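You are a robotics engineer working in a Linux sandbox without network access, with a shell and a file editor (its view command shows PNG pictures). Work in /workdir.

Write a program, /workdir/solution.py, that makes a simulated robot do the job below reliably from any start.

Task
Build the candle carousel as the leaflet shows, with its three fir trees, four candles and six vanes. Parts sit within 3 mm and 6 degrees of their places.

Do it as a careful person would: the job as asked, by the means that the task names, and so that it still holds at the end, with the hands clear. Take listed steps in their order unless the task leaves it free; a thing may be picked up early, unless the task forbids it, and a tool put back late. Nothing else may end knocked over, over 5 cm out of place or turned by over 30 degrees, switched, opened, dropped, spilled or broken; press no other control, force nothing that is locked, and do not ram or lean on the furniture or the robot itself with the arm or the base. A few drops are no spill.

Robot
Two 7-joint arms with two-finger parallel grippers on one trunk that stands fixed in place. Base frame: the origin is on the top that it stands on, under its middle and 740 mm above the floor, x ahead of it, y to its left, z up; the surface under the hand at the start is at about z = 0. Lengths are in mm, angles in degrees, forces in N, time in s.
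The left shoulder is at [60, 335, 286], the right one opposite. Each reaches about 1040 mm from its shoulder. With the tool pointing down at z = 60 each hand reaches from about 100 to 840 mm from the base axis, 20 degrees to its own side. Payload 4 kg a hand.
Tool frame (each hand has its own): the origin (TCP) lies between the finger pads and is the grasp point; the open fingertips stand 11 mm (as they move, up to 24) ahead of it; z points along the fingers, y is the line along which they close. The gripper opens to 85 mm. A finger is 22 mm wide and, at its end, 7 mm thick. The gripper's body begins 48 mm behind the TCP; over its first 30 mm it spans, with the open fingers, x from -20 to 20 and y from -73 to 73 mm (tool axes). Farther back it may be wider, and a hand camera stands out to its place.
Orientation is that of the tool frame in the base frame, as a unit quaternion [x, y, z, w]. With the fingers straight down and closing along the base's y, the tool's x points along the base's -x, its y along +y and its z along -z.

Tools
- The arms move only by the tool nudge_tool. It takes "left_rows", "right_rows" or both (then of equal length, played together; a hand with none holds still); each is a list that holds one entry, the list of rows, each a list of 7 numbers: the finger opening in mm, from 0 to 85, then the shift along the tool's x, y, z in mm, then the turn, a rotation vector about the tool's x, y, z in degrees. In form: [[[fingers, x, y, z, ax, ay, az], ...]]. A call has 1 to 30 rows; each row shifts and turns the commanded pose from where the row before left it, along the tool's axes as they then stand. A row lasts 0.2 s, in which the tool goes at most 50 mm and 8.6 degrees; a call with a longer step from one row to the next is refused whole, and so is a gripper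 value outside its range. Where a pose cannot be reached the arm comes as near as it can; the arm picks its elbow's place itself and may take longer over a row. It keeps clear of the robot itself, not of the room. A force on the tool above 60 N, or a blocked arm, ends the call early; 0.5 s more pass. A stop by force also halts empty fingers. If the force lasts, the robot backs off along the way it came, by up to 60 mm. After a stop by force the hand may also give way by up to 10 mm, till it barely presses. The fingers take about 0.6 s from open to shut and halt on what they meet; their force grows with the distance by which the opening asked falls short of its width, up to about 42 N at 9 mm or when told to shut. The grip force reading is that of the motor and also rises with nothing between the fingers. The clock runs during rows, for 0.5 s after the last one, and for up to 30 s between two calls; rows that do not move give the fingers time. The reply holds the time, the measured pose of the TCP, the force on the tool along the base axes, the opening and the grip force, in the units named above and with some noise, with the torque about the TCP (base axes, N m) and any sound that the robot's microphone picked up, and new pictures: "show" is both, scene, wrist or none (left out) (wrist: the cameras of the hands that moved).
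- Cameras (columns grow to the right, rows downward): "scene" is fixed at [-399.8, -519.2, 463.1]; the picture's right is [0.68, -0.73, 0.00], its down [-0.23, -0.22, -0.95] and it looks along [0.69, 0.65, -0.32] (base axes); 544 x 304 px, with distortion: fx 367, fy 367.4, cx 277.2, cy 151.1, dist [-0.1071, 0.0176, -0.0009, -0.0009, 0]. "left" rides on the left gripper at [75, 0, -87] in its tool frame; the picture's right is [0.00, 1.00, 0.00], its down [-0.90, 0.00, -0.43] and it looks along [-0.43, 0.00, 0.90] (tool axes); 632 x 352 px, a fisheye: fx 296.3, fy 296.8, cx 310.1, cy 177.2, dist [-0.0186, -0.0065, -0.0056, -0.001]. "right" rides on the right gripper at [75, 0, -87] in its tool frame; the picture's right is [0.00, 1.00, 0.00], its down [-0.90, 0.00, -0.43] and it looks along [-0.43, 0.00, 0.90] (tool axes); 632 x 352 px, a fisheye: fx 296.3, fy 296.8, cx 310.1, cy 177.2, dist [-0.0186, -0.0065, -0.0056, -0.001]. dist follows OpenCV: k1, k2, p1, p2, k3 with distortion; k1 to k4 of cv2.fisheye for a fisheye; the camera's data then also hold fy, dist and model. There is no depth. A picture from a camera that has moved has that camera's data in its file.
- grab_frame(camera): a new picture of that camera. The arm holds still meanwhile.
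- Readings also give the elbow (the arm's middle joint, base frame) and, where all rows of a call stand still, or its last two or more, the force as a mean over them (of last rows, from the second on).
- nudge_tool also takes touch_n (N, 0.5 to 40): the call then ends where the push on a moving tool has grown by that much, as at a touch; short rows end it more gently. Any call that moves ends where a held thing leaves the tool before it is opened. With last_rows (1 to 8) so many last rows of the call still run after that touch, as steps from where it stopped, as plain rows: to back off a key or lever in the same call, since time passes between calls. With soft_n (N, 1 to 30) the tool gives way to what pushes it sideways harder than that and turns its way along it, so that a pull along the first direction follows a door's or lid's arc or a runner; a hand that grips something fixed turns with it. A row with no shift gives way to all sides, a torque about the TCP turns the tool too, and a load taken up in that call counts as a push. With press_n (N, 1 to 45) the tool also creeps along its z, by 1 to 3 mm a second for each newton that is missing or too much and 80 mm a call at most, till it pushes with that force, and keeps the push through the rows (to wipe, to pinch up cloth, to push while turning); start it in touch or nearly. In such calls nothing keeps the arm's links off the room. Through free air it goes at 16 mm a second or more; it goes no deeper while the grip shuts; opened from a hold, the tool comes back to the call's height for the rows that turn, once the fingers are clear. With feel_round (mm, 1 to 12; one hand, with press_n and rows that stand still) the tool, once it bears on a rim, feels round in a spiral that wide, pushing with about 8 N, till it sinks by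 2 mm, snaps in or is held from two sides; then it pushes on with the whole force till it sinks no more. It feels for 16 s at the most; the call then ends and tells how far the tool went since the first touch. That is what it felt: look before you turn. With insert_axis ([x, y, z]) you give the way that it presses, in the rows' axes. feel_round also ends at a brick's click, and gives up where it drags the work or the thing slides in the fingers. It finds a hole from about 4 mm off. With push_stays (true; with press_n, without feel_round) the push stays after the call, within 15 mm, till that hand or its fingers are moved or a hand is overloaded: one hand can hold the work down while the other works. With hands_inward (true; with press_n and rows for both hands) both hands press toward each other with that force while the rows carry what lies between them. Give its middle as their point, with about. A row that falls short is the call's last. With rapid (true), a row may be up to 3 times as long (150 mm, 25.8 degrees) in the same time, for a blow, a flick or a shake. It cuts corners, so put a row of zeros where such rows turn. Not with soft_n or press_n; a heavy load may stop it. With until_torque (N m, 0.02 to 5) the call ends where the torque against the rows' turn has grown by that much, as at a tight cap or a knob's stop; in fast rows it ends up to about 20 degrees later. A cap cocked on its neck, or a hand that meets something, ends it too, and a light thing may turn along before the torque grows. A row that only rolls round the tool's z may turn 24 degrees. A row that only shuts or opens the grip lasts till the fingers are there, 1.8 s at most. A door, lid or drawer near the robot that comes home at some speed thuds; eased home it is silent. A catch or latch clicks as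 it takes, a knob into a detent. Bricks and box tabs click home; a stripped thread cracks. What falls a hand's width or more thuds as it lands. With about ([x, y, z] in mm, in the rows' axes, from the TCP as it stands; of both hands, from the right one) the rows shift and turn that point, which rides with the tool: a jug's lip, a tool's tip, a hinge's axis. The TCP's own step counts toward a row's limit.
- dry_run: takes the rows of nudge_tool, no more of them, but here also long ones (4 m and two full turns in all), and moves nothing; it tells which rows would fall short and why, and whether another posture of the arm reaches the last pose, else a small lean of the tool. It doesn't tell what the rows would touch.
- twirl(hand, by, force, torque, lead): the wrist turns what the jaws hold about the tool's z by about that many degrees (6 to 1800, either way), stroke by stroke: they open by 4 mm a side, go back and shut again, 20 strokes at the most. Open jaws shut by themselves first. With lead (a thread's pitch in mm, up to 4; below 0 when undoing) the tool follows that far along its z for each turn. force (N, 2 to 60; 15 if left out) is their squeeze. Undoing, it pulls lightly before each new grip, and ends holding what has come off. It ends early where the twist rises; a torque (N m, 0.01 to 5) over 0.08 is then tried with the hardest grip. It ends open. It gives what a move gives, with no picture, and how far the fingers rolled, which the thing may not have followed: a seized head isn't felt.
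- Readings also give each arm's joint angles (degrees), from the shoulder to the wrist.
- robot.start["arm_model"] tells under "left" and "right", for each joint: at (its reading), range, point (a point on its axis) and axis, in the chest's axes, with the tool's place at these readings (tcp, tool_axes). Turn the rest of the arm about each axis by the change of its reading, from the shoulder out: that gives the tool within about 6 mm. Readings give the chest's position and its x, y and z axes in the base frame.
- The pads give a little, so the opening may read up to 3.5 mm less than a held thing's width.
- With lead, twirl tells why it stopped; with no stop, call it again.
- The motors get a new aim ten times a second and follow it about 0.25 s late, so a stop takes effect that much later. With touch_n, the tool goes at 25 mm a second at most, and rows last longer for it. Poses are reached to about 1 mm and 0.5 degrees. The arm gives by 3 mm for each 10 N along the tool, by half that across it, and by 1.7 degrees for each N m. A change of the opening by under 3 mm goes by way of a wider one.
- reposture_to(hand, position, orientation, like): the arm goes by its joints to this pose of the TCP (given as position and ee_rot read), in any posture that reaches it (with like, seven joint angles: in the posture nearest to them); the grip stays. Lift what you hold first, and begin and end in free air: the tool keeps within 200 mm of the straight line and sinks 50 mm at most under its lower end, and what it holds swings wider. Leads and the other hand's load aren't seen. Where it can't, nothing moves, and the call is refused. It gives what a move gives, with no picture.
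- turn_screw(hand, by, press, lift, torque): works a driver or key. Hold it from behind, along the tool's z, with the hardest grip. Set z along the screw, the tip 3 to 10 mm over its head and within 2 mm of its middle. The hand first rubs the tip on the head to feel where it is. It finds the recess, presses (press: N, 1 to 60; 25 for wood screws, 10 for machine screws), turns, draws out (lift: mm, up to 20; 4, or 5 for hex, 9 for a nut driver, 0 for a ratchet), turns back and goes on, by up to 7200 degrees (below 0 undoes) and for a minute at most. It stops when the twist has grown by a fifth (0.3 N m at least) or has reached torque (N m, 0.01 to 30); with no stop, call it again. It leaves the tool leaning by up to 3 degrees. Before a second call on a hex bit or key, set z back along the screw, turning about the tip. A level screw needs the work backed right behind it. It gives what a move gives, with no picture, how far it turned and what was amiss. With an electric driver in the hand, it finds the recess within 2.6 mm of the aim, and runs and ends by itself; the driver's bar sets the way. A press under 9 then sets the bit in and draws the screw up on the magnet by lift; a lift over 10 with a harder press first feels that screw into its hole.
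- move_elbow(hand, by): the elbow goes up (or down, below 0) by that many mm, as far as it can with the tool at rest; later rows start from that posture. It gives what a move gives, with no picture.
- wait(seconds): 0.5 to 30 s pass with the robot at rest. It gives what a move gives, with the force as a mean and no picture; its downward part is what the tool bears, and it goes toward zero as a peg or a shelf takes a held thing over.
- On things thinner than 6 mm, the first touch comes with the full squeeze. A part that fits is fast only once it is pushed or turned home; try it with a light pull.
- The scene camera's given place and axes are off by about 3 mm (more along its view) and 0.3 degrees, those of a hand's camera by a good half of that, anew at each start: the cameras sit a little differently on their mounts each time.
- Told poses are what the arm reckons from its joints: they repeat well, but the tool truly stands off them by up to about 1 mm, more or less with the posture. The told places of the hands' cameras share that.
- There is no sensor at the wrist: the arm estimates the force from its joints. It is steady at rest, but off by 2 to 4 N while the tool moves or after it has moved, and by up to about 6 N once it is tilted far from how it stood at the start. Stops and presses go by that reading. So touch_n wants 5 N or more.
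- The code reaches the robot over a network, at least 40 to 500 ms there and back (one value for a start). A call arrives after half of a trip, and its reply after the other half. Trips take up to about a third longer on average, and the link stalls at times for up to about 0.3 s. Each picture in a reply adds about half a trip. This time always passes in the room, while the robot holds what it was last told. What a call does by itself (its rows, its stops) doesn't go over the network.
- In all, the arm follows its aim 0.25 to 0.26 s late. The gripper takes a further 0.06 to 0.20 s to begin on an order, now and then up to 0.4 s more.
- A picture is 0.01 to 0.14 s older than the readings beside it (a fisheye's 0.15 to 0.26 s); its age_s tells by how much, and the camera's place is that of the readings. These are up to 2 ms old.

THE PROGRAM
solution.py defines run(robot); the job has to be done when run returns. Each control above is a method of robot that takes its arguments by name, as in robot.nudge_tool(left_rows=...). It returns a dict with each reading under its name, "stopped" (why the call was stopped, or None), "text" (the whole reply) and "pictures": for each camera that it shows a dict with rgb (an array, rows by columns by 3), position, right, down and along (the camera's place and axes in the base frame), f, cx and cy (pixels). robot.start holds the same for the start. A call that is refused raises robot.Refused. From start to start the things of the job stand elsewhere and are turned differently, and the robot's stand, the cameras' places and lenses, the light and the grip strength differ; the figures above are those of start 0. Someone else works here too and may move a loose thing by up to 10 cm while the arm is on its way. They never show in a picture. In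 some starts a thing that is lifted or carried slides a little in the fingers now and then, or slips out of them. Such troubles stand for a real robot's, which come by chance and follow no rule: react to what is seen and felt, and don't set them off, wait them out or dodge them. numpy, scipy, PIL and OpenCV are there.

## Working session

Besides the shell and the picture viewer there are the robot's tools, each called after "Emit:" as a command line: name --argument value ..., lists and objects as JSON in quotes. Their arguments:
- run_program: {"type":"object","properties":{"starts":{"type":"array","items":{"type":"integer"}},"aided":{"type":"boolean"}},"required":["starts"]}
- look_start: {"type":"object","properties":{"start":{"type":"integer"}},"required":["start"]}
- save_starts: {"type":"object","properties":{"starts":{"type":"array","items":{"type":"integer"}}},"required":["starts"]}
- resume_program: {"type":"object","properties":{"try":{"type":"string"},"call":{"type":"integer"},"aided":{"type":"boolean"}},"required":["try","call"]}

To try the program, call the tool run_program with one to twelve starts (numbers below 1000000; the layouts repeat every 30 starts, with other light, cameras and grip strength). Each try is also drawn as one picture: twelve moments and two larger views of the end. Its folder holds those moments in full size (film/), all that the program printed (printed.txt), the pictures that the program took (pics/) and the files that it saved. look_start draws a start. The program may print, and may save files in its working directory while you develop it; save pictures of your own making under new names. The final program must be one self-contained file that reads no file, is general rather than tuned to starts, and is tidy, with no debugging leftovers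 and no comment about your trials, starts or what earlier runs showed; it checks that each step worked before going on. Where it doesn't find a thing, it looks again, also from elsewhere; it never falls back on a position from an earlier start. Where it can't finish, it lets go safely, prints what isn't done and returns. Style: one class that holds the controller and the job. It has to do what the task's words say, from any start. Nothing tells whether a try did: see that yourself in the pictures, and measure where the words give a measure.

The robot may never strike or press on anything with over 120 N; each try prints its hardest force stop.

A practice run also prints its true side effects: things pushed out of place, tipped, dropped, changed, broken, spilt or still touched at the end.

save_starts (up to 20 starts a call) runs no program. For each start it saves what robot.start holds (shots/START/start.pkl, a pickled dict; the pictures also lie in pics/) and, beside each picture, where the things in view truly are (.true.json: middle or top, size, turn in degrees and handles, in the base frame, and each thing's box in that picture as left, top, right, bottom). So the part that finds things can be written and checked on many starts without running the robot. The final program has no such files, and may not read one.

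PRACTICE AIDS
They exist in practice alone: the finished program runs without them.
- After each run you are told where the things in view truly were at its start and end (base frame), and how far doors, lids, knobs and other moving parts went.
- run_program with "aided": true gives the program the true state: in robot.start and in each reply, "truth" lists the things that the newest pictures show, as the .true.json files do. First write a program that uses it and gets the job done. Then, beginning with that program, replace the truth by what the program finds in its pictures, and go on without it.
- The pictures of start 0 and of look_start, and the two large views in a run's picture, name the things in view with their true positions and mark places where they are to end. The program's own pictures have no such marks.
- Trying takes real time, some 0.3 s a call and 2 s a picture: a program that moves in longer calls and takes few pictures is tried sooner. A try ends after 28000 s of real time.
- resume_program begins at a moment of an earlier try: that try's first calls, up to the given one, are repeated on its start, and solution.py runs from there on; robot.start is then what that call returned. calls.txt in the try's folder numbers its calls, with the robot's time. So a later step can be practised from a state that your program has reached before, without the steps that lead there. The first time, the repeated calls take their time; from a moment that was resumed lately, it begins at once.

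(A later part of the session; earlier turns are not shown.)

```bash
cd /workdir && sed -n 400,790p src/i_job.py
```

```text
                if not any(seat.parent is parent and seat.pose is pose for seat in taken)]

    def placings(self, step, hand, grip):
        """The stances in which the hand can put the part into a free seat with this grip."""
        if not grip.places:
            return []
        stances, way = [], aiming_way(step, grip)
        for seat, angle in product(self.free_seats(step), step.spins):
            pose = spin(seat.parent.pose @ seat.pose, angle)
            stance = self.stance(hand, shift(z=1.5) @ pose @ grip.pose, (grip.width, grip.width + 10),
                                 pose[:3, :3] @ way, step.depth, margin=0.5)
            if stance:
                stances.append(Record(seat=seat, angle=angle, **vars(stance)))
        return stances

    def outlook(self, step, hand, grip):
        """A cost for what remains to be done once the hand has the part in this grip."""
        return min([stance.cost for stance in self.placings(step, hand, grip)], default=12 if grip.places else 18)

    def pickings(self, step, thing, hand, grip):
        """The stances in which the hand can take the resting part with this grip, a little higher where need be."""
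        stances, askew = [], not is_upright(grip.skew)
        if askew and is_upright(thing.pose):
            return stances
        for angle in step.spins if is_upright(thing.pose) or thing.kind is VANE else range(0, 360, 10):
            tool = spin(thing.pose, angle) @ grip.skew @ grip.pose
            if tool[2, 2] > -0.35:
                continue
            tips = np.vstack([carry_balls(tool, hand_balls(gap)) for gap in (grip.width, grip.opening)])
            for rise in np.arange(max(floor_of(thing) + 2 - lowest(tips), 0), 6, 2)[:2]:
                stance = self.stance(hand, shift(z=rise) @ tool, (grip.width, grip.opening), UP * step.lift, skip=thing)
                if stance:
                    stance.cost += 2 * max(rise - 2.5, 0)
                    stance.tool = shift(z=max(rise - 2 * askew, 0)) @ tool
                    stances.append(stance)
                    break
        return stances

    def choose_pick(self, step, thing):
        best, least = None, np.inf
        for grip, hand in product(sorted(step.grips, key=lambda grip: grip.cost), SIDES):
            stances = self.pickings(step, thing, hand, grip) if grip.cost < least else []
            to_come = self.outlook(step, hand, grip) if stances else np.inf
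            for stance in stances:
                lean = between(stance.tool[:3, 2], -UP) / 40
                cost = grip.cost + lean + self.effort(stance, thing) + to_come
                if cost < least:
                    best, least = (grip, stance), cost
        return best

    # ------------------------------------------------------------ handling parts

    def take(self, hand, thing, grip, tool, way):
        """Comes in against the way, shuts the fingers and checks that they have the part."""
        self.glide(hand, shift(*way) @ tool)
        self.way_out[hand] = way
        if not self.glide(hand, tool, 5, touch_n=9) or apart(self.tool(hand), tool) < 3:
            self.fingers(hand, 0)
            if 0.5 * grip.width < self.gap(hand) < grip.opening - 4:
                self.held[hand] = Record(thing=thing, pose=inverse(thing.pose @ grip.skew) @ tool,
                                         width=self.gap(hand), places=grip.places, slid=0)
                return
            self.fingers(hand, grip.opening)
        if not self.held[OTHER_HAND[hand]]:
            self.lose(thing)
        raise Setback(f"the {hand} hand did not get hold of the {thing.kind.name}")

    def let_go(self, hand, play=10):
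        held, self.held[hand] = self.held[hand], None
        self.fingers(hand, min(held.width + play, 85))

    def ways_into_the_open(self, thing):
        """The free ways along which a part in a tight spot can slide, those that give it most room first."""
        balls = carry_balls(thing.pose, thing.kind.model.balls) + (0, 0, 5, 0)

        def room(moved):
            return np.append(self.clearances(moved, thing)[1:], ((moved[:, 0].min() + 80) / 3, 45))

        needed = np.minimum(room(balls), 0) - 3
        ways = [way * reach for way, reach in product(spokes(36), (40, 80, 130))
                if (room(swept(balls, way * reach)) > needed).all()]
        ways.sort(key=lambda way: length(way) / 10 - room(balls + (*way, 0)).min())
        return ways[:30] if room(balls).min() < 35 else []

    def shove(self, thing):
        """Pushes a part that lies in a tight spot out into the open with shut fingers; tells whether it could."""
        cloud = carry(thing.pose, thing.kind.model.cloud)
        for way, tilt, hand, facing in product(self.ways_into_the_open(thing), TILTS, SIDES, range(0, 360, 90)):
            behind = cloud[(cloud @ way).argmin()] - 20 * unit(way)
            tool = shift(*behind) @ turn("z", heading(way) + facing) @ DOWNWARD @ turn("y", tilt) @ shift(z=-20)
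            tool = shift(z=floor_of(thing) + 2.5 - lowest(carry_balls(tool, hand_balls(0)))) @ tool
            stance = self.stance(hand, tool, [0], UP * 60)
            if (stance and self.stance(hand, tool, [0], way, skip=thing)
                    and self.stance(hand, shift(*way) @ tool, [0], UP * 60, skip=thing)):
                self.attempt = thing, stance
                self.fingers(hand, 0)
                self.approach(stance)
                self.lose(thing)
                self.way_out[hand], thing.failures = stance.way, []
                if not self.glide(hand, tool, 5, touch_n=9):
                    self.glide(hand, shift(*way) @ tool, 5, touch_n=9)
                return True
        return False

    def draw_out(self, hand, rack, before):
        """Rights the held vane, draws it slowly out of the rack, and puts it back if the rack comes up with it."""
        held, gripped = self.held[hand], self.aim[hand]
        vane = held.thing
        upright = shift(*carry(vane.pose, UP * 8)) @ turn("z", heading(vane.pose[:, 0])) @ shift(z=-8) @ held.pose
        rack.pose, rack.merit = settle_loose([before], VANE_RACK, rack.pose, self.others(rack))
        self.glide(hand, upright)
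        for height in (22, 70):
            self.glide(hand, shift(z=height) @ upright, 4)
            _, merit = settle_loose([self.look(hand)], VANE_RACK, rack.pose, self.others(rack))
            if merit < 0.3 * rack.merit and rack.merit > LEAST_MERIT:
                self.glide(hand, gripped, 4, touch_n=9)
                self.let_go(hand)
                self.lose(vane)
                raise Setback("the vane sticks in its rack")
        self.way_out[hand] = None

    def pick(self, step):
        """Goes to one of the step's loose parts, and picks it up if it still lies as noted."""
        loose = [thing for thing in self.all_of(step.kind) if not thing.seat]
        if not (loose and self.all_of(step.parent)):
            self.miss(step.parent if loose else step.kind)
            return
        halfway = shift(*self.all_of(step.parent)[0].pose[:2, 3] / 2)
        for thing in sorted(loose, key=lambda thing: (len(thing.failures) // 3, apart(thing.pose, halfway))):
            choice = self.choose_pick(step, thing)
            if choice:
                break
        if (not choice or len(thing.failures) % 4 == 3) and self.shove(thing):
            return
        if not choice:
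            self.lose(thing)
            raise Setback(f"no hand can get at the {step.kind.name}")
        grip, stance = choice
        hand = stance.hand
        self.attempt, self.moves_with_part = (thing, stance), 0
        self.narrow(hand, grip.opening)
        self.approach(stance)
        self.fingers(hand, grip.opening)
        view = self.look(hand)
        stances = self.pickings(step, thing, hand, grip) if self.locate(thing, [view]) else []
        exact = min(stances, key=lambda near: turned_by(near.tool, stance.tool), default=None)
        if exact and turned_by(exact.tool, stance.tool) < 12:
            self.take(hand, thing, grip, exact.tool, exact.way)
            for rack in self.all_of(VANE_RACK):
                if thing.kind is VANE and stands_in(thing, rack):
                    self.draw_out(hand, rack, view)
            self.withdraw(hand)

    def meeting_poses(self, model, left, right):
        """Poses for a part that has the two hands at these poses on it, each with a cost; the cheapest come first.

        It is best low over free table, with the hands leaning apart alike.
        """
        sideward = unit(right[:3, 2] - left[:3, 2])
        facing_each_other = left[:3, 2] @ right[:3, 2] < -0.99
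        ahead = unit(np.cross(left[:3, 2] + right[:3, 2] - 0.1 * left[:3, 0] * facing_each_other, sideward))
        level = inverse(frame(np.array([ahead, sideward, np.cross(ahead, sideward)]).T, model.middle))
        places, turns = [], []
        for spot in grid((200, 480), (-300, 420), (0, 0), 70):
            crowding = np.exp(-np.maximum(self.clearances(as_balls([spot], 60))[1:], -20) / 25).sum()
            places += [(crowding + height / 80, shift(*spot + UP * height)) for height in (90, 150, 230, 340)]
        for yaw, lean, roll in product((0, 35, -35), (0, 30, -30), (0, 40, -40, 90, -90, 180)):
            awkwardness = (abs(yaw) + 2 * abs(lean) + min(2 * abs(roll), 120)) / 90
            turns.append((awkwardness, turn("z", yaw) @ turn("x", lean) @ turn("y", roll) @ level))
        poses = [(first + second, place @ rotation) for (first, place), (second, rotation) in product(places, turns)]
        return sorted(poses, key=lambda pair: pair[0])

    def meeting(self, giver, grip, pose):
        """Stances for both hands in which the taker gets this grip, at this pose on the part; or None."""
        held, taker = self.held[giver], OTHER_HAND[giver]
        model, best, least = held.thing.kind.model, None, np.inf
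        for cost, part in self.meeting_poses(model, **{giver: held.pose, taker: pose}):
            if cost + 0.3 > least:
                break
            tools = {giver: part @ held.pose, taker: part @ pose}
            if any(posture(hand, tool, 0) is None for hand, tool in tools.items()):
                continue
            giving = self.stance(giver, tools[giver], [held.width + 16], -60 * tools[giver][:3, 2], margin=15)
            taking = giving and self.stance(taker, tools[taker], [grip.opening], -60 * tools[taker][:3, 2], margin=15)
            if not taking:
                continue
            cost += self.effort(giving, held.thing) + self.effort(taking)
            if (cost < least and gap_between(giving.balls, taking.balls) > 1
                    and gap_between(arm_balls(giver, giving.joints), arm_balls(taker, taking.joints)) > 30
                    and self.clearances(carry_balls(part, model.balls)).min() > 20):
                best, least = (giving, taking), cost
        return best

    def hand_over(self, step, giver):
        """Passes the part to the other hand, in the grip that brings it nearest to its seat, unless it slides first.

        Tells whether there is a way to do that.
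        """
        held, taker = self.held[giver], OTHER_HAND[giver]
        in_the_way = np.vstack([carry_balls(held.pose, hand_balls(round(held.width + play))) for play in (0, 16)])
        options = []
        for grip in (grip for grip in step.grips if is_upright(grip.skew)):
            fingers = np.vstack([hand_balls(grip.width), swept(hand_balls(grip.opening), -60 * UP)])
            poses = [turn("z", angle) @ grip.pose for angle in step.spins]
            gaps = [gap_between(in_the_way, carry_balls(pose, fingers)) for pose in poses]
            to_come = self.outlook(step, taker, grip) if max(gaps) > 3 else np.inf
            options += [(to_come + grip.cost + 20 / gap, grip, pose) for gap, pose in zip(gaps, poses) if gap > 3]
        for _, grip, pose in sorted(options, key=lambda option: option[0])[:8]:
            stances = self.meeting(giver, grip, pose)
            if stances:
                break
        else:
            return False
        giving, taking = stances
        self.attempt = held.thing, giving
        self.travel(giver, giving)
        self.narrow(taker, grip.opening)
        self.travel(taker, taking.outside, detours=False)
        self.fingers(taker, grip.opening)
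        if self.measure_grip(giver, self.look(giver)) > 12:
            return True
        seen, _ = fit([self.look(taker)], step.kind.model, held.thing.pose, (2, 2, 2, 1, 1, 1), reaches=(10, 6, 4, 2))
        self.take(taker, held.thing, grip, seen @ pose, taking.way)
        self.held[taker].pose, self.way_out[taker], self.way_out[giver] = pose, None, giving.way
        self.let_go(giver, 16)
        self.withdraw(giver)
        return True

    def free_spots(self, radius, near):
        spots = [spot for spot in grid((150, 510), (-330, self.side), (0, 0), 30)
                 if self.clearances(as_balls([spot], radius))[1:].min() > 25]
        return sorted(spots, key=lambda spot: length(spot - near))

    def put_on_table(self, stance):
        hand, held = stance.hand, self.held[stance.hand]
        pose = stance.tool @ inverse(held.pose)
        self.approach(stance)
        self.way_out[hand] = stance.way
        self.glide(hand, shift(z=15) @ stance.tool)
        self.glide(hand, shift(z=-6) @ stance.tool, 2, touch_n=6)
        self.let_go(hand, 16)
        held.thing.pose = pose
        self.withdraw(hand)

    def set_down(self, step, hand):
        """Stands the held part on a free spot from which a hand can put it in; tells whether there is one."""
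        held = self.held[hand]
        takers = [(other, grip) for grip in step.grips[:3] for other in SIDES if self.placings(step, other, grip)]
        for spot in self.free_spots(step.kind.model.radius, self.all_of(BASE)[0].pose[:3, 3] * (1, 0.5, 0)):
            standing = new_thing(step.kind, shift(*spot), 1)
            stances = [self.stance(hand, spin(standing.pose, angle) @ held.pose, (held.width, held.width + 16),
                                   UP * step.lift) for angle in step.spins]
            if any(stances) and any(self.pickings(step, standing, other, grip) for other, grip in takers):
                self.put_on_table(min(filter(None, stances), key=self.effort))
                return True
        return False

    def lay_down(self, hand):
        """Lowers the held part onto a free spot as it hangs in the fingers, and lets go of it."""
        held = self.held[hand]
        model = held.thing.kind.model
        height = max(carry(inverse(held.pose), model.cloud)[:, 2].max(), 28)
        spots = [spot for more in (50, 0, -20) for spot in self.free_spots(model.radius + more, self.aim[hand][:3, 3])]
        for spot in spots:
            stances = [self.stance(hand, shift(*spot + UP * height) @ turn("z", angle) @ DOWNWARD,
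                                   (held.width, held.width + 16), UP * 60) for angle in range(0, 360, 45)]
            if any(stances):
                self.put_on_table(min(filter(None, stances), key=self.effort))
                self.lose(held.thing)
                return
        raise Setback(f"there is no free spot for the {held.thing.kind.name}")

    def let_down(self, hand):
        """Lowers the held part straight down until it rests on something, and lets go of it."""
        start = self.aim[hand]
        self.glide(hand, shift(z=-start[2, 3]) @ start, 5, touch_n=6)
        self.way_out[hand] = (start - self.aim[hand])[:3, 3]
        self.let_go(hand, 16)
        self.withdraw(hand)

    def lower_into(self, hand, goal, depth):
        """Lowers the held part by touch, trying around the aim while it lands on the rim."""
        def height():
            return self.tool(hand)[2, 3] - goal[2, 3]

        along, aside = np.cross(goal[:3, 1], UP), goal[:3, 1]
        offsets = sorted(product(np.arange(-3, 4) * 0.95, repeat=2), key=lambda pair: np.hypot(pair[0], 1.3 * pair[1]))
        above = depth + 9
        for x, y in offsets[:25]:
            aim = shift(*x * along + y * aside) @ goal
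            self.glide(hand, shift(z=above) @ aim, 15)
            touched = self.glide(hand, shift(z=depth - 7) @ aim, 1.5, touch_n=7)
            if height() < depth - 4:
                break
            above = height() + 4
            self.glide(hand, shift(z=4) @ self.aim[hand])
        else:
            raise Setback(f"the {self.held[hand].thing.kind.name} does not go in")
        for force in (9, 12, 16):
            if not touched or height() > 2.5:
                self.glide(hand, shift(z=-5 - height()) @ self.aim[hand], 5 if depth > 30 else 2.5, touch_n=force)
                touched = True

    def put_in(self, step, stance):
        hand, seat = stance.hand, stance.seat
        held, parent = self.held[hand], seat.parent
        self.attempt = held.thing, stance
        self.approach(stance)
        view = self.look(hand)
        slid = self.measure_grip(hand, view) > 8
        if not self.locate(parent, [view], turns=len(step.seats) > 1) or slid:
            return
        mouth = piece(parent.kind.model, carry(seat.pose, UP * step.depth), np.clip(step.depth, 16, 60))
        others = solids_of(self.others(parent))
        seen, _ = fit([view], mouth, parent.pose, (1, 1, 0.2, 0, 0, 0), others, reaches=(3, 2, 2))
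        pose = spin(seen @ seat.pose, stance.angle)
        self.way_out[hand] = UP * (step.depth + 30)
        self.lower_into(hand, pose @ held.pose, step.depth)
        self.let_go(hand)
        held.thing.pose, held.thing.seat = pose, seat
        self.glide(hand, shift(z=30) @ self.aim[hand], 15)
        self.check(held.thing, [self.look(hand)])
        self.withdraw(hand)
        self.setbacks = 0

    def bring(self, hand):
        """Takes the part in this hand one move nearer to its seat, or lays it down to begin anew."""
        held = self.held[hand]
        step = next(step for step in STEPS if step.kind is held.thing.kind)
        self.moves_with_part += 1
        self.measure_grip(hand, self.look(hand))
        stances = self.placings(step, hand, held)
        loose = held.slid > (25 if step.kind is VANE else 60) or held.thing.merit < 0.3
        if loose or self.moves_with_part > 7 or not self.free_seats(step):
            self.lay_down(hand)
        elif stances:
            self.put_in(step, min(stances, key=lambda stance: self.effort(stance, held.thing)))
        elif not (held.places and step.kind is not VANE and self.set_down(step, hand) or self.hand_over(step, hand)):
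            self.lay_down(hand)

    def still_out(self, step):
        return step.kind.count - sum(bool(thing.seat) for thing in self.all_of(step.kind))

    def advance(self):
        """Does whatever comes next."""
        for hand in SIDES:
            self.withdraw(hand)
        holders = [hand for hand in SIDES if self.held[hand]]
        steps = [step for step in STEPS if self.still_out(step)]
        if not self.things:
            self.survey()
        elif self.lost:
            self.seek()
        elif holders:
            self.bring(holders[0])
        elif steps:
            self.pick(steps[0])
        else:
            self.inspect()

    def try_to(self, action, *arguments):
        self.attempt = None
        try:
            action(*arguments)
        except (Setback, self.robot.Refused, ValueError) as setback:
            print(f"Setback: {setback}")
            self.setbacks += 1
            if self.attempt:
                thing, stance = self.attempt
                thing.failures.append(stance)

    def build(self):
        for _ in range(MOST_ACTIONS):
            if self.inspected or self.setbacks > MOST_SETBACKS_IN_A_ROW or self.reading["clock"] > MOST_SECONDS:
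                break
            self.try_to(self.advance)
        for hand in SIDES:
            self.try_to(self.withdraw, hand)
        for hand, action in product(SIDES, (self.lay_down, self.let_down)):
            if self.held[hand]:
                self.try_to(action, hand)
        for hand in (*SIDES, *SIDES):
            self.try_to(self.park, hand)
        left_out = [f"{self.still_out(step)} x {step.kind.name}" for step in STEPS if self.still_out(step)]
        print("Not done: " + ", ".join(left_out) + " not in place." if left_out else "The carousel is built.")


def run(robot):
    Carousel(robot).build()
```

```bash
cd /workdir && cat src/c_vision.py src/d_view.py src/e_find.py
```

```text
# ---------------------------------------------------------------- pictures


def lens(view, angle):
    square = angle * angle
    return 1 + square * (view.dist[0] + square * (view.dist[1] + square * (view.dist[2] + square * view.dist[3])))


def project(view, points):
    local = (points - view.eye) @ view.axes
    aside = np.maximum(np.hypot(local[..., 0], local[..., 1]), 1e-9)
    angle = np.arctan2(aside, local[..., 2])
    return view.centre + view.focal * local[..., :2] * (angle * lens(view, np.minimum(angle, 1.25)) / aside)[..., None]


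def sample(image, pixels, smooth=True):
    pixels = np.asarray(pixels, np.float32)
    count = pixels.size // 2
    rows = np.resize(pixels, (count // 256 + 1, 256, 2))
    values = cv2.remap(image, rows, None, cv2.INTER_LINEAR if smooth else cv2.INTER_NEAREST)
    return values.reshape(-1, *image.shape[2:])[:count].reshape(pixels.shape[:-1] + image.shape[2:])


def hidden(view, points, model, pose, margin):
    """Which points the model, grown by the margin, hides from the camera."""
    back = inverse(pose)
    eye = carry(back, view.eye)
    rays = carry(back, points) - eye
    covered = np.zeros(len(points), bool)
    near = length(np.cross(unit(rays), model.middle - eye)) < model.radius + margin
    if near.any():
        for solid in model.solids:
            rate = rays[near] @ solid.normals.T + 1e-12
            reach = (solid.offsets + margin - solid.normals @ eye) / rate
            covered[near] |= np.where(rate < 0, reach, 0).max(1) < np.minimum(np.where(rate > 0, reach, 1).min(1), 1)
    return covered


def in_sight(view, points, others):
    """Which points lie in the usable part of the view, with none of the other models in front."""
    shown = sample(view.usable, project(view, points), False) > 0
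    for model, pose in others:
        shown[shown] = ~hidden(view, points[shown], model, pose, -0.15)
    return shown


def visible_edges(view, model, pose, others):
    """The numbers of the model's edge points that the view shows, and which of them lie on a rim or outline."""
    edges = model.edges
    toward = carry(inverse(pose), view.eye) - edges[:, :3]
    first, second = (toward * edges[:, 6:9]).sum(1) > 0, (toward * edges[:, 9:]).sum(1) > 0
    sharp = model.is_hole | ((edges[:, 6:9] * edges[:, 9:]).sum(1) < 0.5)
    chosen = np.flatnonzero((first != second) | (first & sharp))
    chosen = chosen[in_sight(view, carry(pose, edges[chosen, :3]), [(model, pose), *others])]
    return chosen, (model.is_hole | (first != second))[chosen]


def find_edges(view, points, directions, reach):
    """Looks across each edge, up to reach pixels to either side: the normals, offsets and contrasts found."""
    pixels = project(view, points)
    along = unit(project(view, points + 0.1 * directions) - pixels)
    across = along[:, ::-1] * (1, -1)
    steps = np.arange(-2 * reach - 3, 2 * reach + 4) / 2
    line = pixels[:, None] + steps[:, None] * across[:, None]
    colours = sum(sample(view.image, line + k * along[:, None]) for k in (-1, 0, 1)) / 3
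    slope = length(ndimage.gaussian_filter1d(colours, 1.3, axis=1, order=1, mode="nearest"))
    left, middle, right = slope[:, 2:-4], slope[:, 3:-3], slope[:, 4:-2]
    merit = np.where((middle >= left) & (middle > right), middle, 0) * np.exp(-(steps[3:-3] / reach) ** 2)
    best = np.arange(len(points)), merit.argmax(1)
    between_steps = (right - left)[best] / np.maximum(2 * (2 * middle - left - right)[best], 1e-6)
    brightness = colours[:, 3:-3].mean(2)[best]
    contrast = np.where(merit[best] > 0, middle[best], 0) / (0.6 + 0.022 * brightness)
    return across, steps[3:-3][best[1]] + np.clip(between_steps, -1, 1) / 2, contrast


def fit(views, model, pose, slack, others=(), axes=np.eye(3), reaches=(6, 4, 2, 2)):
    """Moves the model until its edges lie on those of the views.

    The slack tells how far it may well be off: three shifts along the given axes and three turns about them.
    Returns the pose and the share of its rims and outline that the views bear out.
    """
    slack = np.maximum(slack, 1e-3) * np.array([1, 1, 1, np.pi / 180, np.pi / 180, np.pi / 180])
    moved, support = np.zeros(6), 0.0
    for reach in reaches:
        middle = carry(pose, model.middle)
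        found = []
        for view in views:
            chosen, outline = visible_edges(view, model, pose, others)
            if len(chosen) < 8:
                continue
            points = carry(pose, model.edges[chosen, :3])
            across, offsets, contrast = find_edges(view, points, model.edges[chosen, 3:6] @ pose[:3, :3].T, reach)
            pulls = ((project(view, points[:, None] + 0.1 * np.eye(3)) - project(view, points)[:, None])
                     * across[:, None]).sum(2) * 10
            rates = np.hstack([pulls @ axes, np.cross(points - middle, pulls) @ axes])
            found.append((rates, offsets, contrast, outline))
        if not found:
            return pose, 0.0
        rates, offsets, contrast, outline = map(np.concatenate, zip(*found))
        trust = np.clip(contrast / 3, 0, 1) ** 2 * np.where(outline, 1.0, 0.5)
        step = np.zeros(6)
        for scale in (reach, reach / 2, reach / 4, reach / 4):
            weights = 2 * trust / (1 + ((offsets - rates @ step) / scale) ** 2) ** 2
            step = np.linalg.solve((rates.T * weights) @ rates + np.diag(slack ** -2),
                                   (rates.T * weights) @ offsets - moved / slack ** 2)
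        moved += step
        spin = Rotation.from_rotvec(axes @ step[3:]).as_matrix()
        pose = frame(spin, middle + axes @ step[:3] - spin @ middle) @ pose
        agrees = (np.abs(offsets - rates @ step) < 0.9) & (contrast > 1)
        support = agrees[outline].sum() / max(outline.sum(), 12)
    return pose, support


def best_fit(fits):
    return max(fits, key=lambda result: result[1])


# ---------------------------------------------------------------- the hand cameras

MOUNT = shift(75, 0, -87) @ turn("y", -25.5) @ turn("z", 90)
PAD_EDGES = [((9.5, 42.5, 9.5), (-10.4, 42.5, 9.5)), ((-10.4, 42.5, 9.5), (-10.4, 42.5, -28)),
             ((9.5, 42.5, 9.5), (9.5, 50.5, 9.5)), ((9.5, 45.3, 9.5), (9.5, 45.3, -28))]


def finger(gap):
    """How far the fingertips stand ahead of the TCP, and the (y, z) of a finger's three outer joints."""
    swing = np.arcsin((gap / 2 - 5.5) / 57.5)
    tip = 57.5 * np.cos(swing) - 33
    crank = np.radians(33.3) - swing
    return tip, np.array([(gap / 2 + 7.7, tip - 44.5), (gap / 2 + 25.7, tip - 51),
                          (30.6 + 31.7 * np.cos(crank), -83.5 + 31.7 * np.sin(crank))])


def fill(view, mask, clouds, corner=(0, 0), value=1):
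    """Paints the outline of each cloud of points into the mask."""
    for cloud in clouds:
        pixels = np.round((project(view, cloud) - corner) * 8).astype(np.int32)
        cv2.fillConvexPoly(mask, cv2.convexHull(pixels), value, cv2.LINE_8, 3)
    return mask


def beside_fingers(view, gap):
    """The part of a hand camera's picture that the lens lights and the hand does not hide."""
    height, width = view.image.shape[:2]
    usable = cv2.circle(np.zeros((height, width), np.uint8), (width // 2, height // 2), int(0.475 * width), 1, -1)
    usable[:3] = usable[-20:] = 0
    tip, (inner, outer, crank) = finger(gap)
    half = gap / 2
    pieces = [(11, [(half - 0.5, tip + 0.5), (half + 9, tip + 0.5), (half + 13, tip - 10), (half + 14, tip - 38),
                    (half - 0.5, tip - 38)]),
              (14, [(half + 8, tip - 36), (half + 15, tip - 37), outer + (5, 4), crank + (7, 0), (half, -70)]),
              (20.5, [inner + (-6, 4), inner + (0, 7), inner + (7, 2), (25, -75), (7, -72)])]
    return fill(view, usable, [carry(view.tool, [(x, side * y, z) for x in (-wide, 0, wide) for y, z in outline])
                               for wide, outline in pieces for side in (1, -1)], value=0)


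def colours(image, usable):
    """Sorts the pixels by material. The grey table, the least warm of the large areas, serves as white."""
    level = np.log(cv2.GaussianBlur(image, (0, 0), 0.8) + 4)
    tint = level[..., :2] - level[..., 1:]
    greyish = (usable > 0) & (np.abs(tint).max(2) < 0.25) & (level[..., 1] > np.log(45))
    white, bright = np.zeros(2, np.float32), np.median(level)
    if greyish.sum() > 500:
        tints, levels = tint[greyish][::7], level[..., 1][greyish][::7]
        near = tints.sum(1) <= np.percentile(tints.sum(1), 30)
        for _ in range(3):
            white, bright = np.median(tints[near], 0), np.median(levels[near])
            near = length(tints - white) <= max(0.04, length(tints - white).min())
    red, yellow = np.moveaxis(tint - white, 2, 0)
    shade = level[..., 1] - bright
    grey = np.hypot(red, yellow) < 0.08 - 0.16 * np.minimum(shade, 0)

    def with_fringe(patch):
        return (cv2.blur(patch.astype(np.float32), (3, 3)) > 0.25) & ~grey | patch & (shade > 0)

    rules = {GREEN: with_fringe((red < -0.25) & (yellow > 0.1)),
             RED: with_fringe(red > 0.25 + 0.7 * np.maximum(yellow, 0) - 0.15 * np.minimum(shade, -0.3)),
             BRASS: with_fringe((yellow > 0.16) & (yellow > 0.08 + 1.85 * red)
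                                | (shade > 0.35) & (red < 0.05) & (yellow > 0.05)),
             PALE: (yellow > 0.16) & (yellow > 0.98 * red) & (shade > -1.5),
             DARK: (red > 0.04 - 0.12 * shade) & (shade < -0.15) | (shade < -1.6),
             TABLE: grey}
    return np.select(list(rules.values()), list(rules), OTHER).astype(np.uint8), red + 0.1 * shade


def make_view(picture, position, gap, offset, balls=np.zeros((0, 4))):
    """A hand camera's picture with all that is needed to measure in it, taken with the TCP at this position.

    The offset corrects the camera's mount, and the balls cover what else of the robot may be in sight.
    """
    left, _, right = np.linalg.svd(np.array([picture["right"], picture["down"], picture["along"]], float).T)
    tool = frame(left @ right @ MOUNT[:3, :3].T, position)
    view = Record(image=np.asarray(picture["rgb"], np.float32), tool=tool, axes=left @ right,
                  eye=carry(tool, MOUNT[:3, 3] + offset), centre=np.array([picture["cx"], picture["cy"]]) - 0.5,
                  focal=np.array([picture["f"], picture["fy"]]), dist=picture["dist"])
    view.usable = beside_fingers(view, gap)
    for ball in balls:
        ray = unit(ball[:3] - view.eye)
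        if between(ray, view.axes[:, 2]) < 75:
            rim = unit(np.cross(spokes(12) @ view.axes.T, ray))
            fill(view, view.usable, [ball[:3] + (ball[3] + 2) * rim], value=0)
    view.colours, view.warmth = colours(view.image, view.usable)
    return view


def mount_offset(picture):
    """How far a hand camera sits from its told place, from where its picture shows the open pads."""
    edges = np.vstack([edge_line(*np.multiply(ends, (1, side, 1)), -UP, -UP, spacing)
                       for ends, spacing in zip(PAD_EDGES, (1.4, 1.6, 0.8, 3.1)) for side in (1, -1)])
    pads = Record(solids=[], edges=edges, is_hole=np.ones(len(edges), bool), middle=np.zeros(3), radius=0)
    view = make_view(picture, np.zeros(3), 85, np.zeros(3))
    view.eye, view.axes, view.usable = MOUNT[:3, 3], MOUNT[:3, :3], np.ones_like(view.usable)
    fits = [fit([view], pads, shift(*start), (3, 3, 3, 0, 0, 0), reaches=(12, 8, 5, 3, 2, 2))
            for start in [(0, 0, 0), *product((-2, 2), (-1.5, 1.5), (-2, 2))]]
    return -best_fit(fits)[0][:3, 3]


# ---------------------------------------------------------------- finding things

LEVEL, LEANING = (6, 6, 0.7, 0, 0, 10), (6, 6, 6, 10, 10, 10)
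LEAST_MERIT, FAIR_MERIT = 0.2, 0.35


def silhouette(view, model, pose):
    mask = np.zeros(view.usable.shape, np.uint8)
    if between(unit(carry(pose, model.middle) - view.eye), view.axes[:, 2]) > 75:
        return mask
    return fill(view, mask, [carry(pose, solid.corners) for solid in model.solids])


def new_thing(kind, pose, merit, seat=None):
    return Record(kind=kind, pose=pose, merit=merit, seat=seat, failures=[])


def floor_of(thing):
    """The height of what the thing rests on."""
    height = carry(thing.pose, thing.kind.model.cloud)[:, 2].min()
    return height if height > 2.5 else 0


def stands_in(thing, rack):
    foot = carry(inverse(rack.pose), thing.pose[:3, 3])
    return clearance(as_balls([foot], 0), rack.kind.model.solids[0]) < -3


def between_pads(tool, model, pose):
    pads = carry_balls(inverse(pose) @ tool, as_balls(grid((-7.5, 7.5), (0, 0), (-9, 21), 3), 0))
    return any(clearance(pads, solid) < 0 for solid in model.solids)


def solids_of(things):
    return [(thing.kind.model, thing.pose) for thing in things]


def unexplained(view, things):
    """The usable pixels, less those that show one of the things."""
    free = view.usable > 0
    for thing in things:
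        outline = cv2.dilate(silhouette(view, thing.kind.model, thing.pose), np.ones((5, 5), np.uint8))
        free &= (outline == 0) | (view.colours != thing.kind.colour)
    return free


def likeness(views, frees, kind, pose):
    """From 0 to 1: how well the patches of the kind's colour match its outline at this pose."""
    counts = np.array([0, 30, 0, 10.0])
    for view, free in zip(views, frees):
        outline = silhouette(view, kind.model, pose)
        inside = outline > 0
        around = cv2.dilate(outline, np.ones((11, 11), np.uint8)) > cv2.dilate(outline, np.ones((5, 5), np.uint8))
        coloured = free & (view.colours == kind.colour)
        counts += [np.count_nonzero(inside & coloured),
                   0.8 * np.count_nonzero(inside & free) + 0.2 * np.count_nonzero(view.usable[inside]),
                   np.count_nonzero(around & coloured), np.count_nonzero(around & free)]
    hits, area, spills, ring = counts
    return hits / area * (1 - spills / ring) ** 2


def colours_shown(views, kind, pose, others):
    """The colours at those of the kind's inner points that are in sight at this pose."""
    points = carry(pose, kind.model.inner)
    return np.concatenate([sample(view.colours, project(view, points), False)[in_sight(view, points, others)]
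                           for view in views])


def spin(pose, angle):
    return pose @ turn("z", angle)


def is_upright(pose):
    return pose[2, 2] > 0.98


def hole_turn(views, kind, pose, others, riders):
    """Turns a disc about its axis to where the pictures show the rims of its holes, and the parts that ride in them."""
    rims = kind.model.edges[kind.model.is_hole]
    angles = np.arange(-kind.symmetry / 2, kind.symmetry / 2, 120 / length(rims[:, :2]).max())
    merits = -np.abs(angles) / 5
    points = np.vstack([carry(spin(pose, angle), rims[:, :3]) for angle in angles])
    directions = np.vstack([rims[:, 3:6] @ spin(pose, angle)[:3, :3].T for angle in angles])
    for view in views:
        _, offsets, contrast = find_edges(view, points, directions, 3)
        evidence = np.minimum(contrast, 4) * np.exp(-offsets ** 2 / 4) - 1
        merits += (evidence * in_sight(view, points, others)).reshape(len(angles), -1).sum(1)
    for rider, (number, angle) in product(riders, enumerate(angles)):
        shown = colours_shown(views, rider.kind, spin(pose, angle) @ rider.seat.pose, [])
        merits[number] += np.where(shown == rider.kind.colour, 0.5, -0.5).sum()
    return spin(pose, angles[merits.argmax()])


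def settle(views, kind, pose, others, slack, reach, riders=()):
    """Fits a thing that rests somewhere near this pose; returns the pose and the support of its edges."""
    reaches, starts = (reach, reach, 4, 2, 2), [pose]
    if is_upright(pose) and kind.symmetry < 180:
        pose, support = fit(views, kind.model, pose, (*slack[:5], 0), others, reaches=reaches)
        if not (kind.symmetry and slack[5]):
            return pose, support
        reaches, starts = (3, 2), [hole_turn(views, kind, pose, others, riders)]
    elif kind is CANDLE:
        starts.append(pose @ shift(*2 * kind.model.middle) @ turn("x", 180))
    return best_fit(fit(views, kind.model, start, slack, others, reaches=reaches) for start in starts)


def settle_loose(views, kind, pose, things):
    """Fits a thing that rests among these others; returns the pose and its merit."""
    pose, support = settle(views, kind, pose, solids_of(things), LEVEL, 12)
    return pose, support * likeness(views, [unexplained(view, things) for view in views], kind, pose)


def settle_seated(views, kind, pose, others, turns=True, riders=()):
    """Fits a part of the carousel, with or without its turn about its axis; returns the pose and its merit."""
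    pose, support = settle(views, kind, pose, others, (2, 2, 1, 0, 0, 3 * turns), 8, riders)
    matches = colours_shown(views, kind, pose, others) == kind.colour
    return pose, (support + (matches.sum() + 0.5) / (len(matches) + 1)) ** 2 / 4


def with_lean(views, kind, pose, others):
    """The pose, leaning if the pictures bear that out far better."""
    _, upright = fit(views, kind.model, pose, (2, 2, 2, 2, 2, 3), others)
    starts = [spin(pose, angle) @ turn("x", 20) @ turn("z", -angle) for angle in range(0, 360, 60)]
    leaning, support = best_fit(fit(views, kind.model, start, LEANING, others, reaches=(8, 6, 4, 2, 2))
                                for start in starts)
    return leaning if support > upright + 0.22 else pose


def first_guesses(views, frees, kind, rest, places, count):
    """The places and turns at which most of the kind's inner points fall on its colour, and few around it."""
    model = kind.model
    rest = shift(*-carry(rest, model.middle)[:2]) @ rest
    signs = [cv2.GaussianBlur(np.where(free, view.colours == kind.colour, 0.25).astype(np.float32), (0, 0), 1.5)
             for view, free in zip(views, frees)]
    middles = [project(view, places + carry(rest, model.middle)) for view in views]
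    seen = np.array([sample(view.usable, pixels, False) for view, pixels in zip(views, middles)])
    weights = seen / np.array([length(places - view.eye) ** 2 for view in views])
    weights /= weights.sum(0) + 1e-12
    likely = sum(weight * sample(cv2.dilate(sign, np.ones((7, 7), np.uint8)), pixels)
                 for weight, sign, pixels in zip(weights, signs, middles)) > 0.5
    places, weights = places[likely], weights[:, likely]
    is_round = abs(rest[2, 2]) > 0.98 and kind.symmetry < 180
    poses = [turn("z", angle) @ rest for angle in ([0] if is_round else range(0, 360, 10))]
    outward = spokes(12) @ rest[:3, :3]
    probes = np.vstack([model.inner, model.cloud[(model.cloud @ outward.T).argmax(0)] + 9 * outward])
    worth = np.repeat([1 / len(model.inner), -0.6 / len(outward)], [len(model.inner), len(outward)])
    merits = np.zeros((len(places), len(poses)))
    for (view, sign, weight), (number, pose) in product(zip(views, signs, weights), enumerate(poses)):
        counts = weight > 0
        pixels = project(view, places[counts, None] + carry(pose, probes))
        merits[counts, number] += weight[counts] * (sample(sign, pixels) @ worth)
    guesses = []
    while len(guesses) < count and merits.size and merits.max() > 0.3:
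        place, number = np.unravel_index(merits.argmax(), merits.shape)
        guesses.append(shift(*places[place]) @ poses[number])
        alike = np.abs(wrap((np.arange(len(poses)) - number) * 10)) < 90
        merits[np.ix_(length(places - places[place]) < 0.5 * model.radius, alike)] = 0
    return guesses


def buried(model, pose, things):
    """Whether the model would lie inside one of the things for the most part."""
    for thing in things:
        points = carry(inverse(thing.pose) @ pose, model.inner)
        if any((points @ solid.normals.T < solid.offsets).all(1).mean() > 0.45 for solid in thing.kind.model.solids):
            return True
    return False


def search(views, kind, rests, places, known, count, slack=LEVEL):
    """Finds up to so many things of a kind, apart from the known ones, that rest in these ways on these places."""
    frees = [unexplained(view, known) for view in views]
    guesses = [pose for rest in rests for pose in first_guesses(views, frees, kind, rest, places, 4 * count + 12)
               if not buried(kind.model, pose, known) and likeness(views, frees, kind, pose) > 0.25]
    fits = [settle(views, kind, pose, solids_of(known), slack, reach)
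            for pose in guesses for reach in ((6, 12, 20) if kind.count == 1 else (6,))]
    candidates = [(pose, support) for pose, support in fits if carry(pose, kind.model.cloud)[:, 2].min() > -5]
    found = []
    while candidates and len(found) < count:
        merits = [support * likeness(views, frees, kind, pose) for pose, support in candidates]
        if max(merits) < LEAST_MERIT:
            break
        found.append(new_thing(kind, candidates.pop(np.argmax(merits))[0], max(merits)))
        frees = [free & unexplained(view, found[-1:]) for view, free in zip(views, frees)]
    return found


def on_top(places, things):
    """Those of the places on the table that a wide thing covers, raised to its top."""
    tops = [places[:0]]
    for thing in things:
        body = thing.kind.model.solids[0]
        raised = places + UP * carry(thing.pose, body.corners)[:, 2].max()
        covered = (carry(inverse(thing.pose), raised - UP) @ body.normals.T < body.offsets).all(1)
        if np.ptp(body.corners[:, 1]) > 40:
            tops.append(raised[covered])
    return np.vstack(tops)


def search_fallen(views, kind, places, known):
    """The best thing of a kind that lies level on the table or on another thing, and the best that leans."""
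    places, rests = np.vstack([places, on_top(places, known)]), kind.usual + kind.fallen
    level, leaning = (search(views, kind, rests, places, known, 1, slack) for slack in (LEVEL, LEANING))
    for thing in leaning:
        thing.merit *= 0.88 - min(between(thing.pose[2, :3], rest[2, :3]) for rest in rests) / 150
    return level + leaning
```

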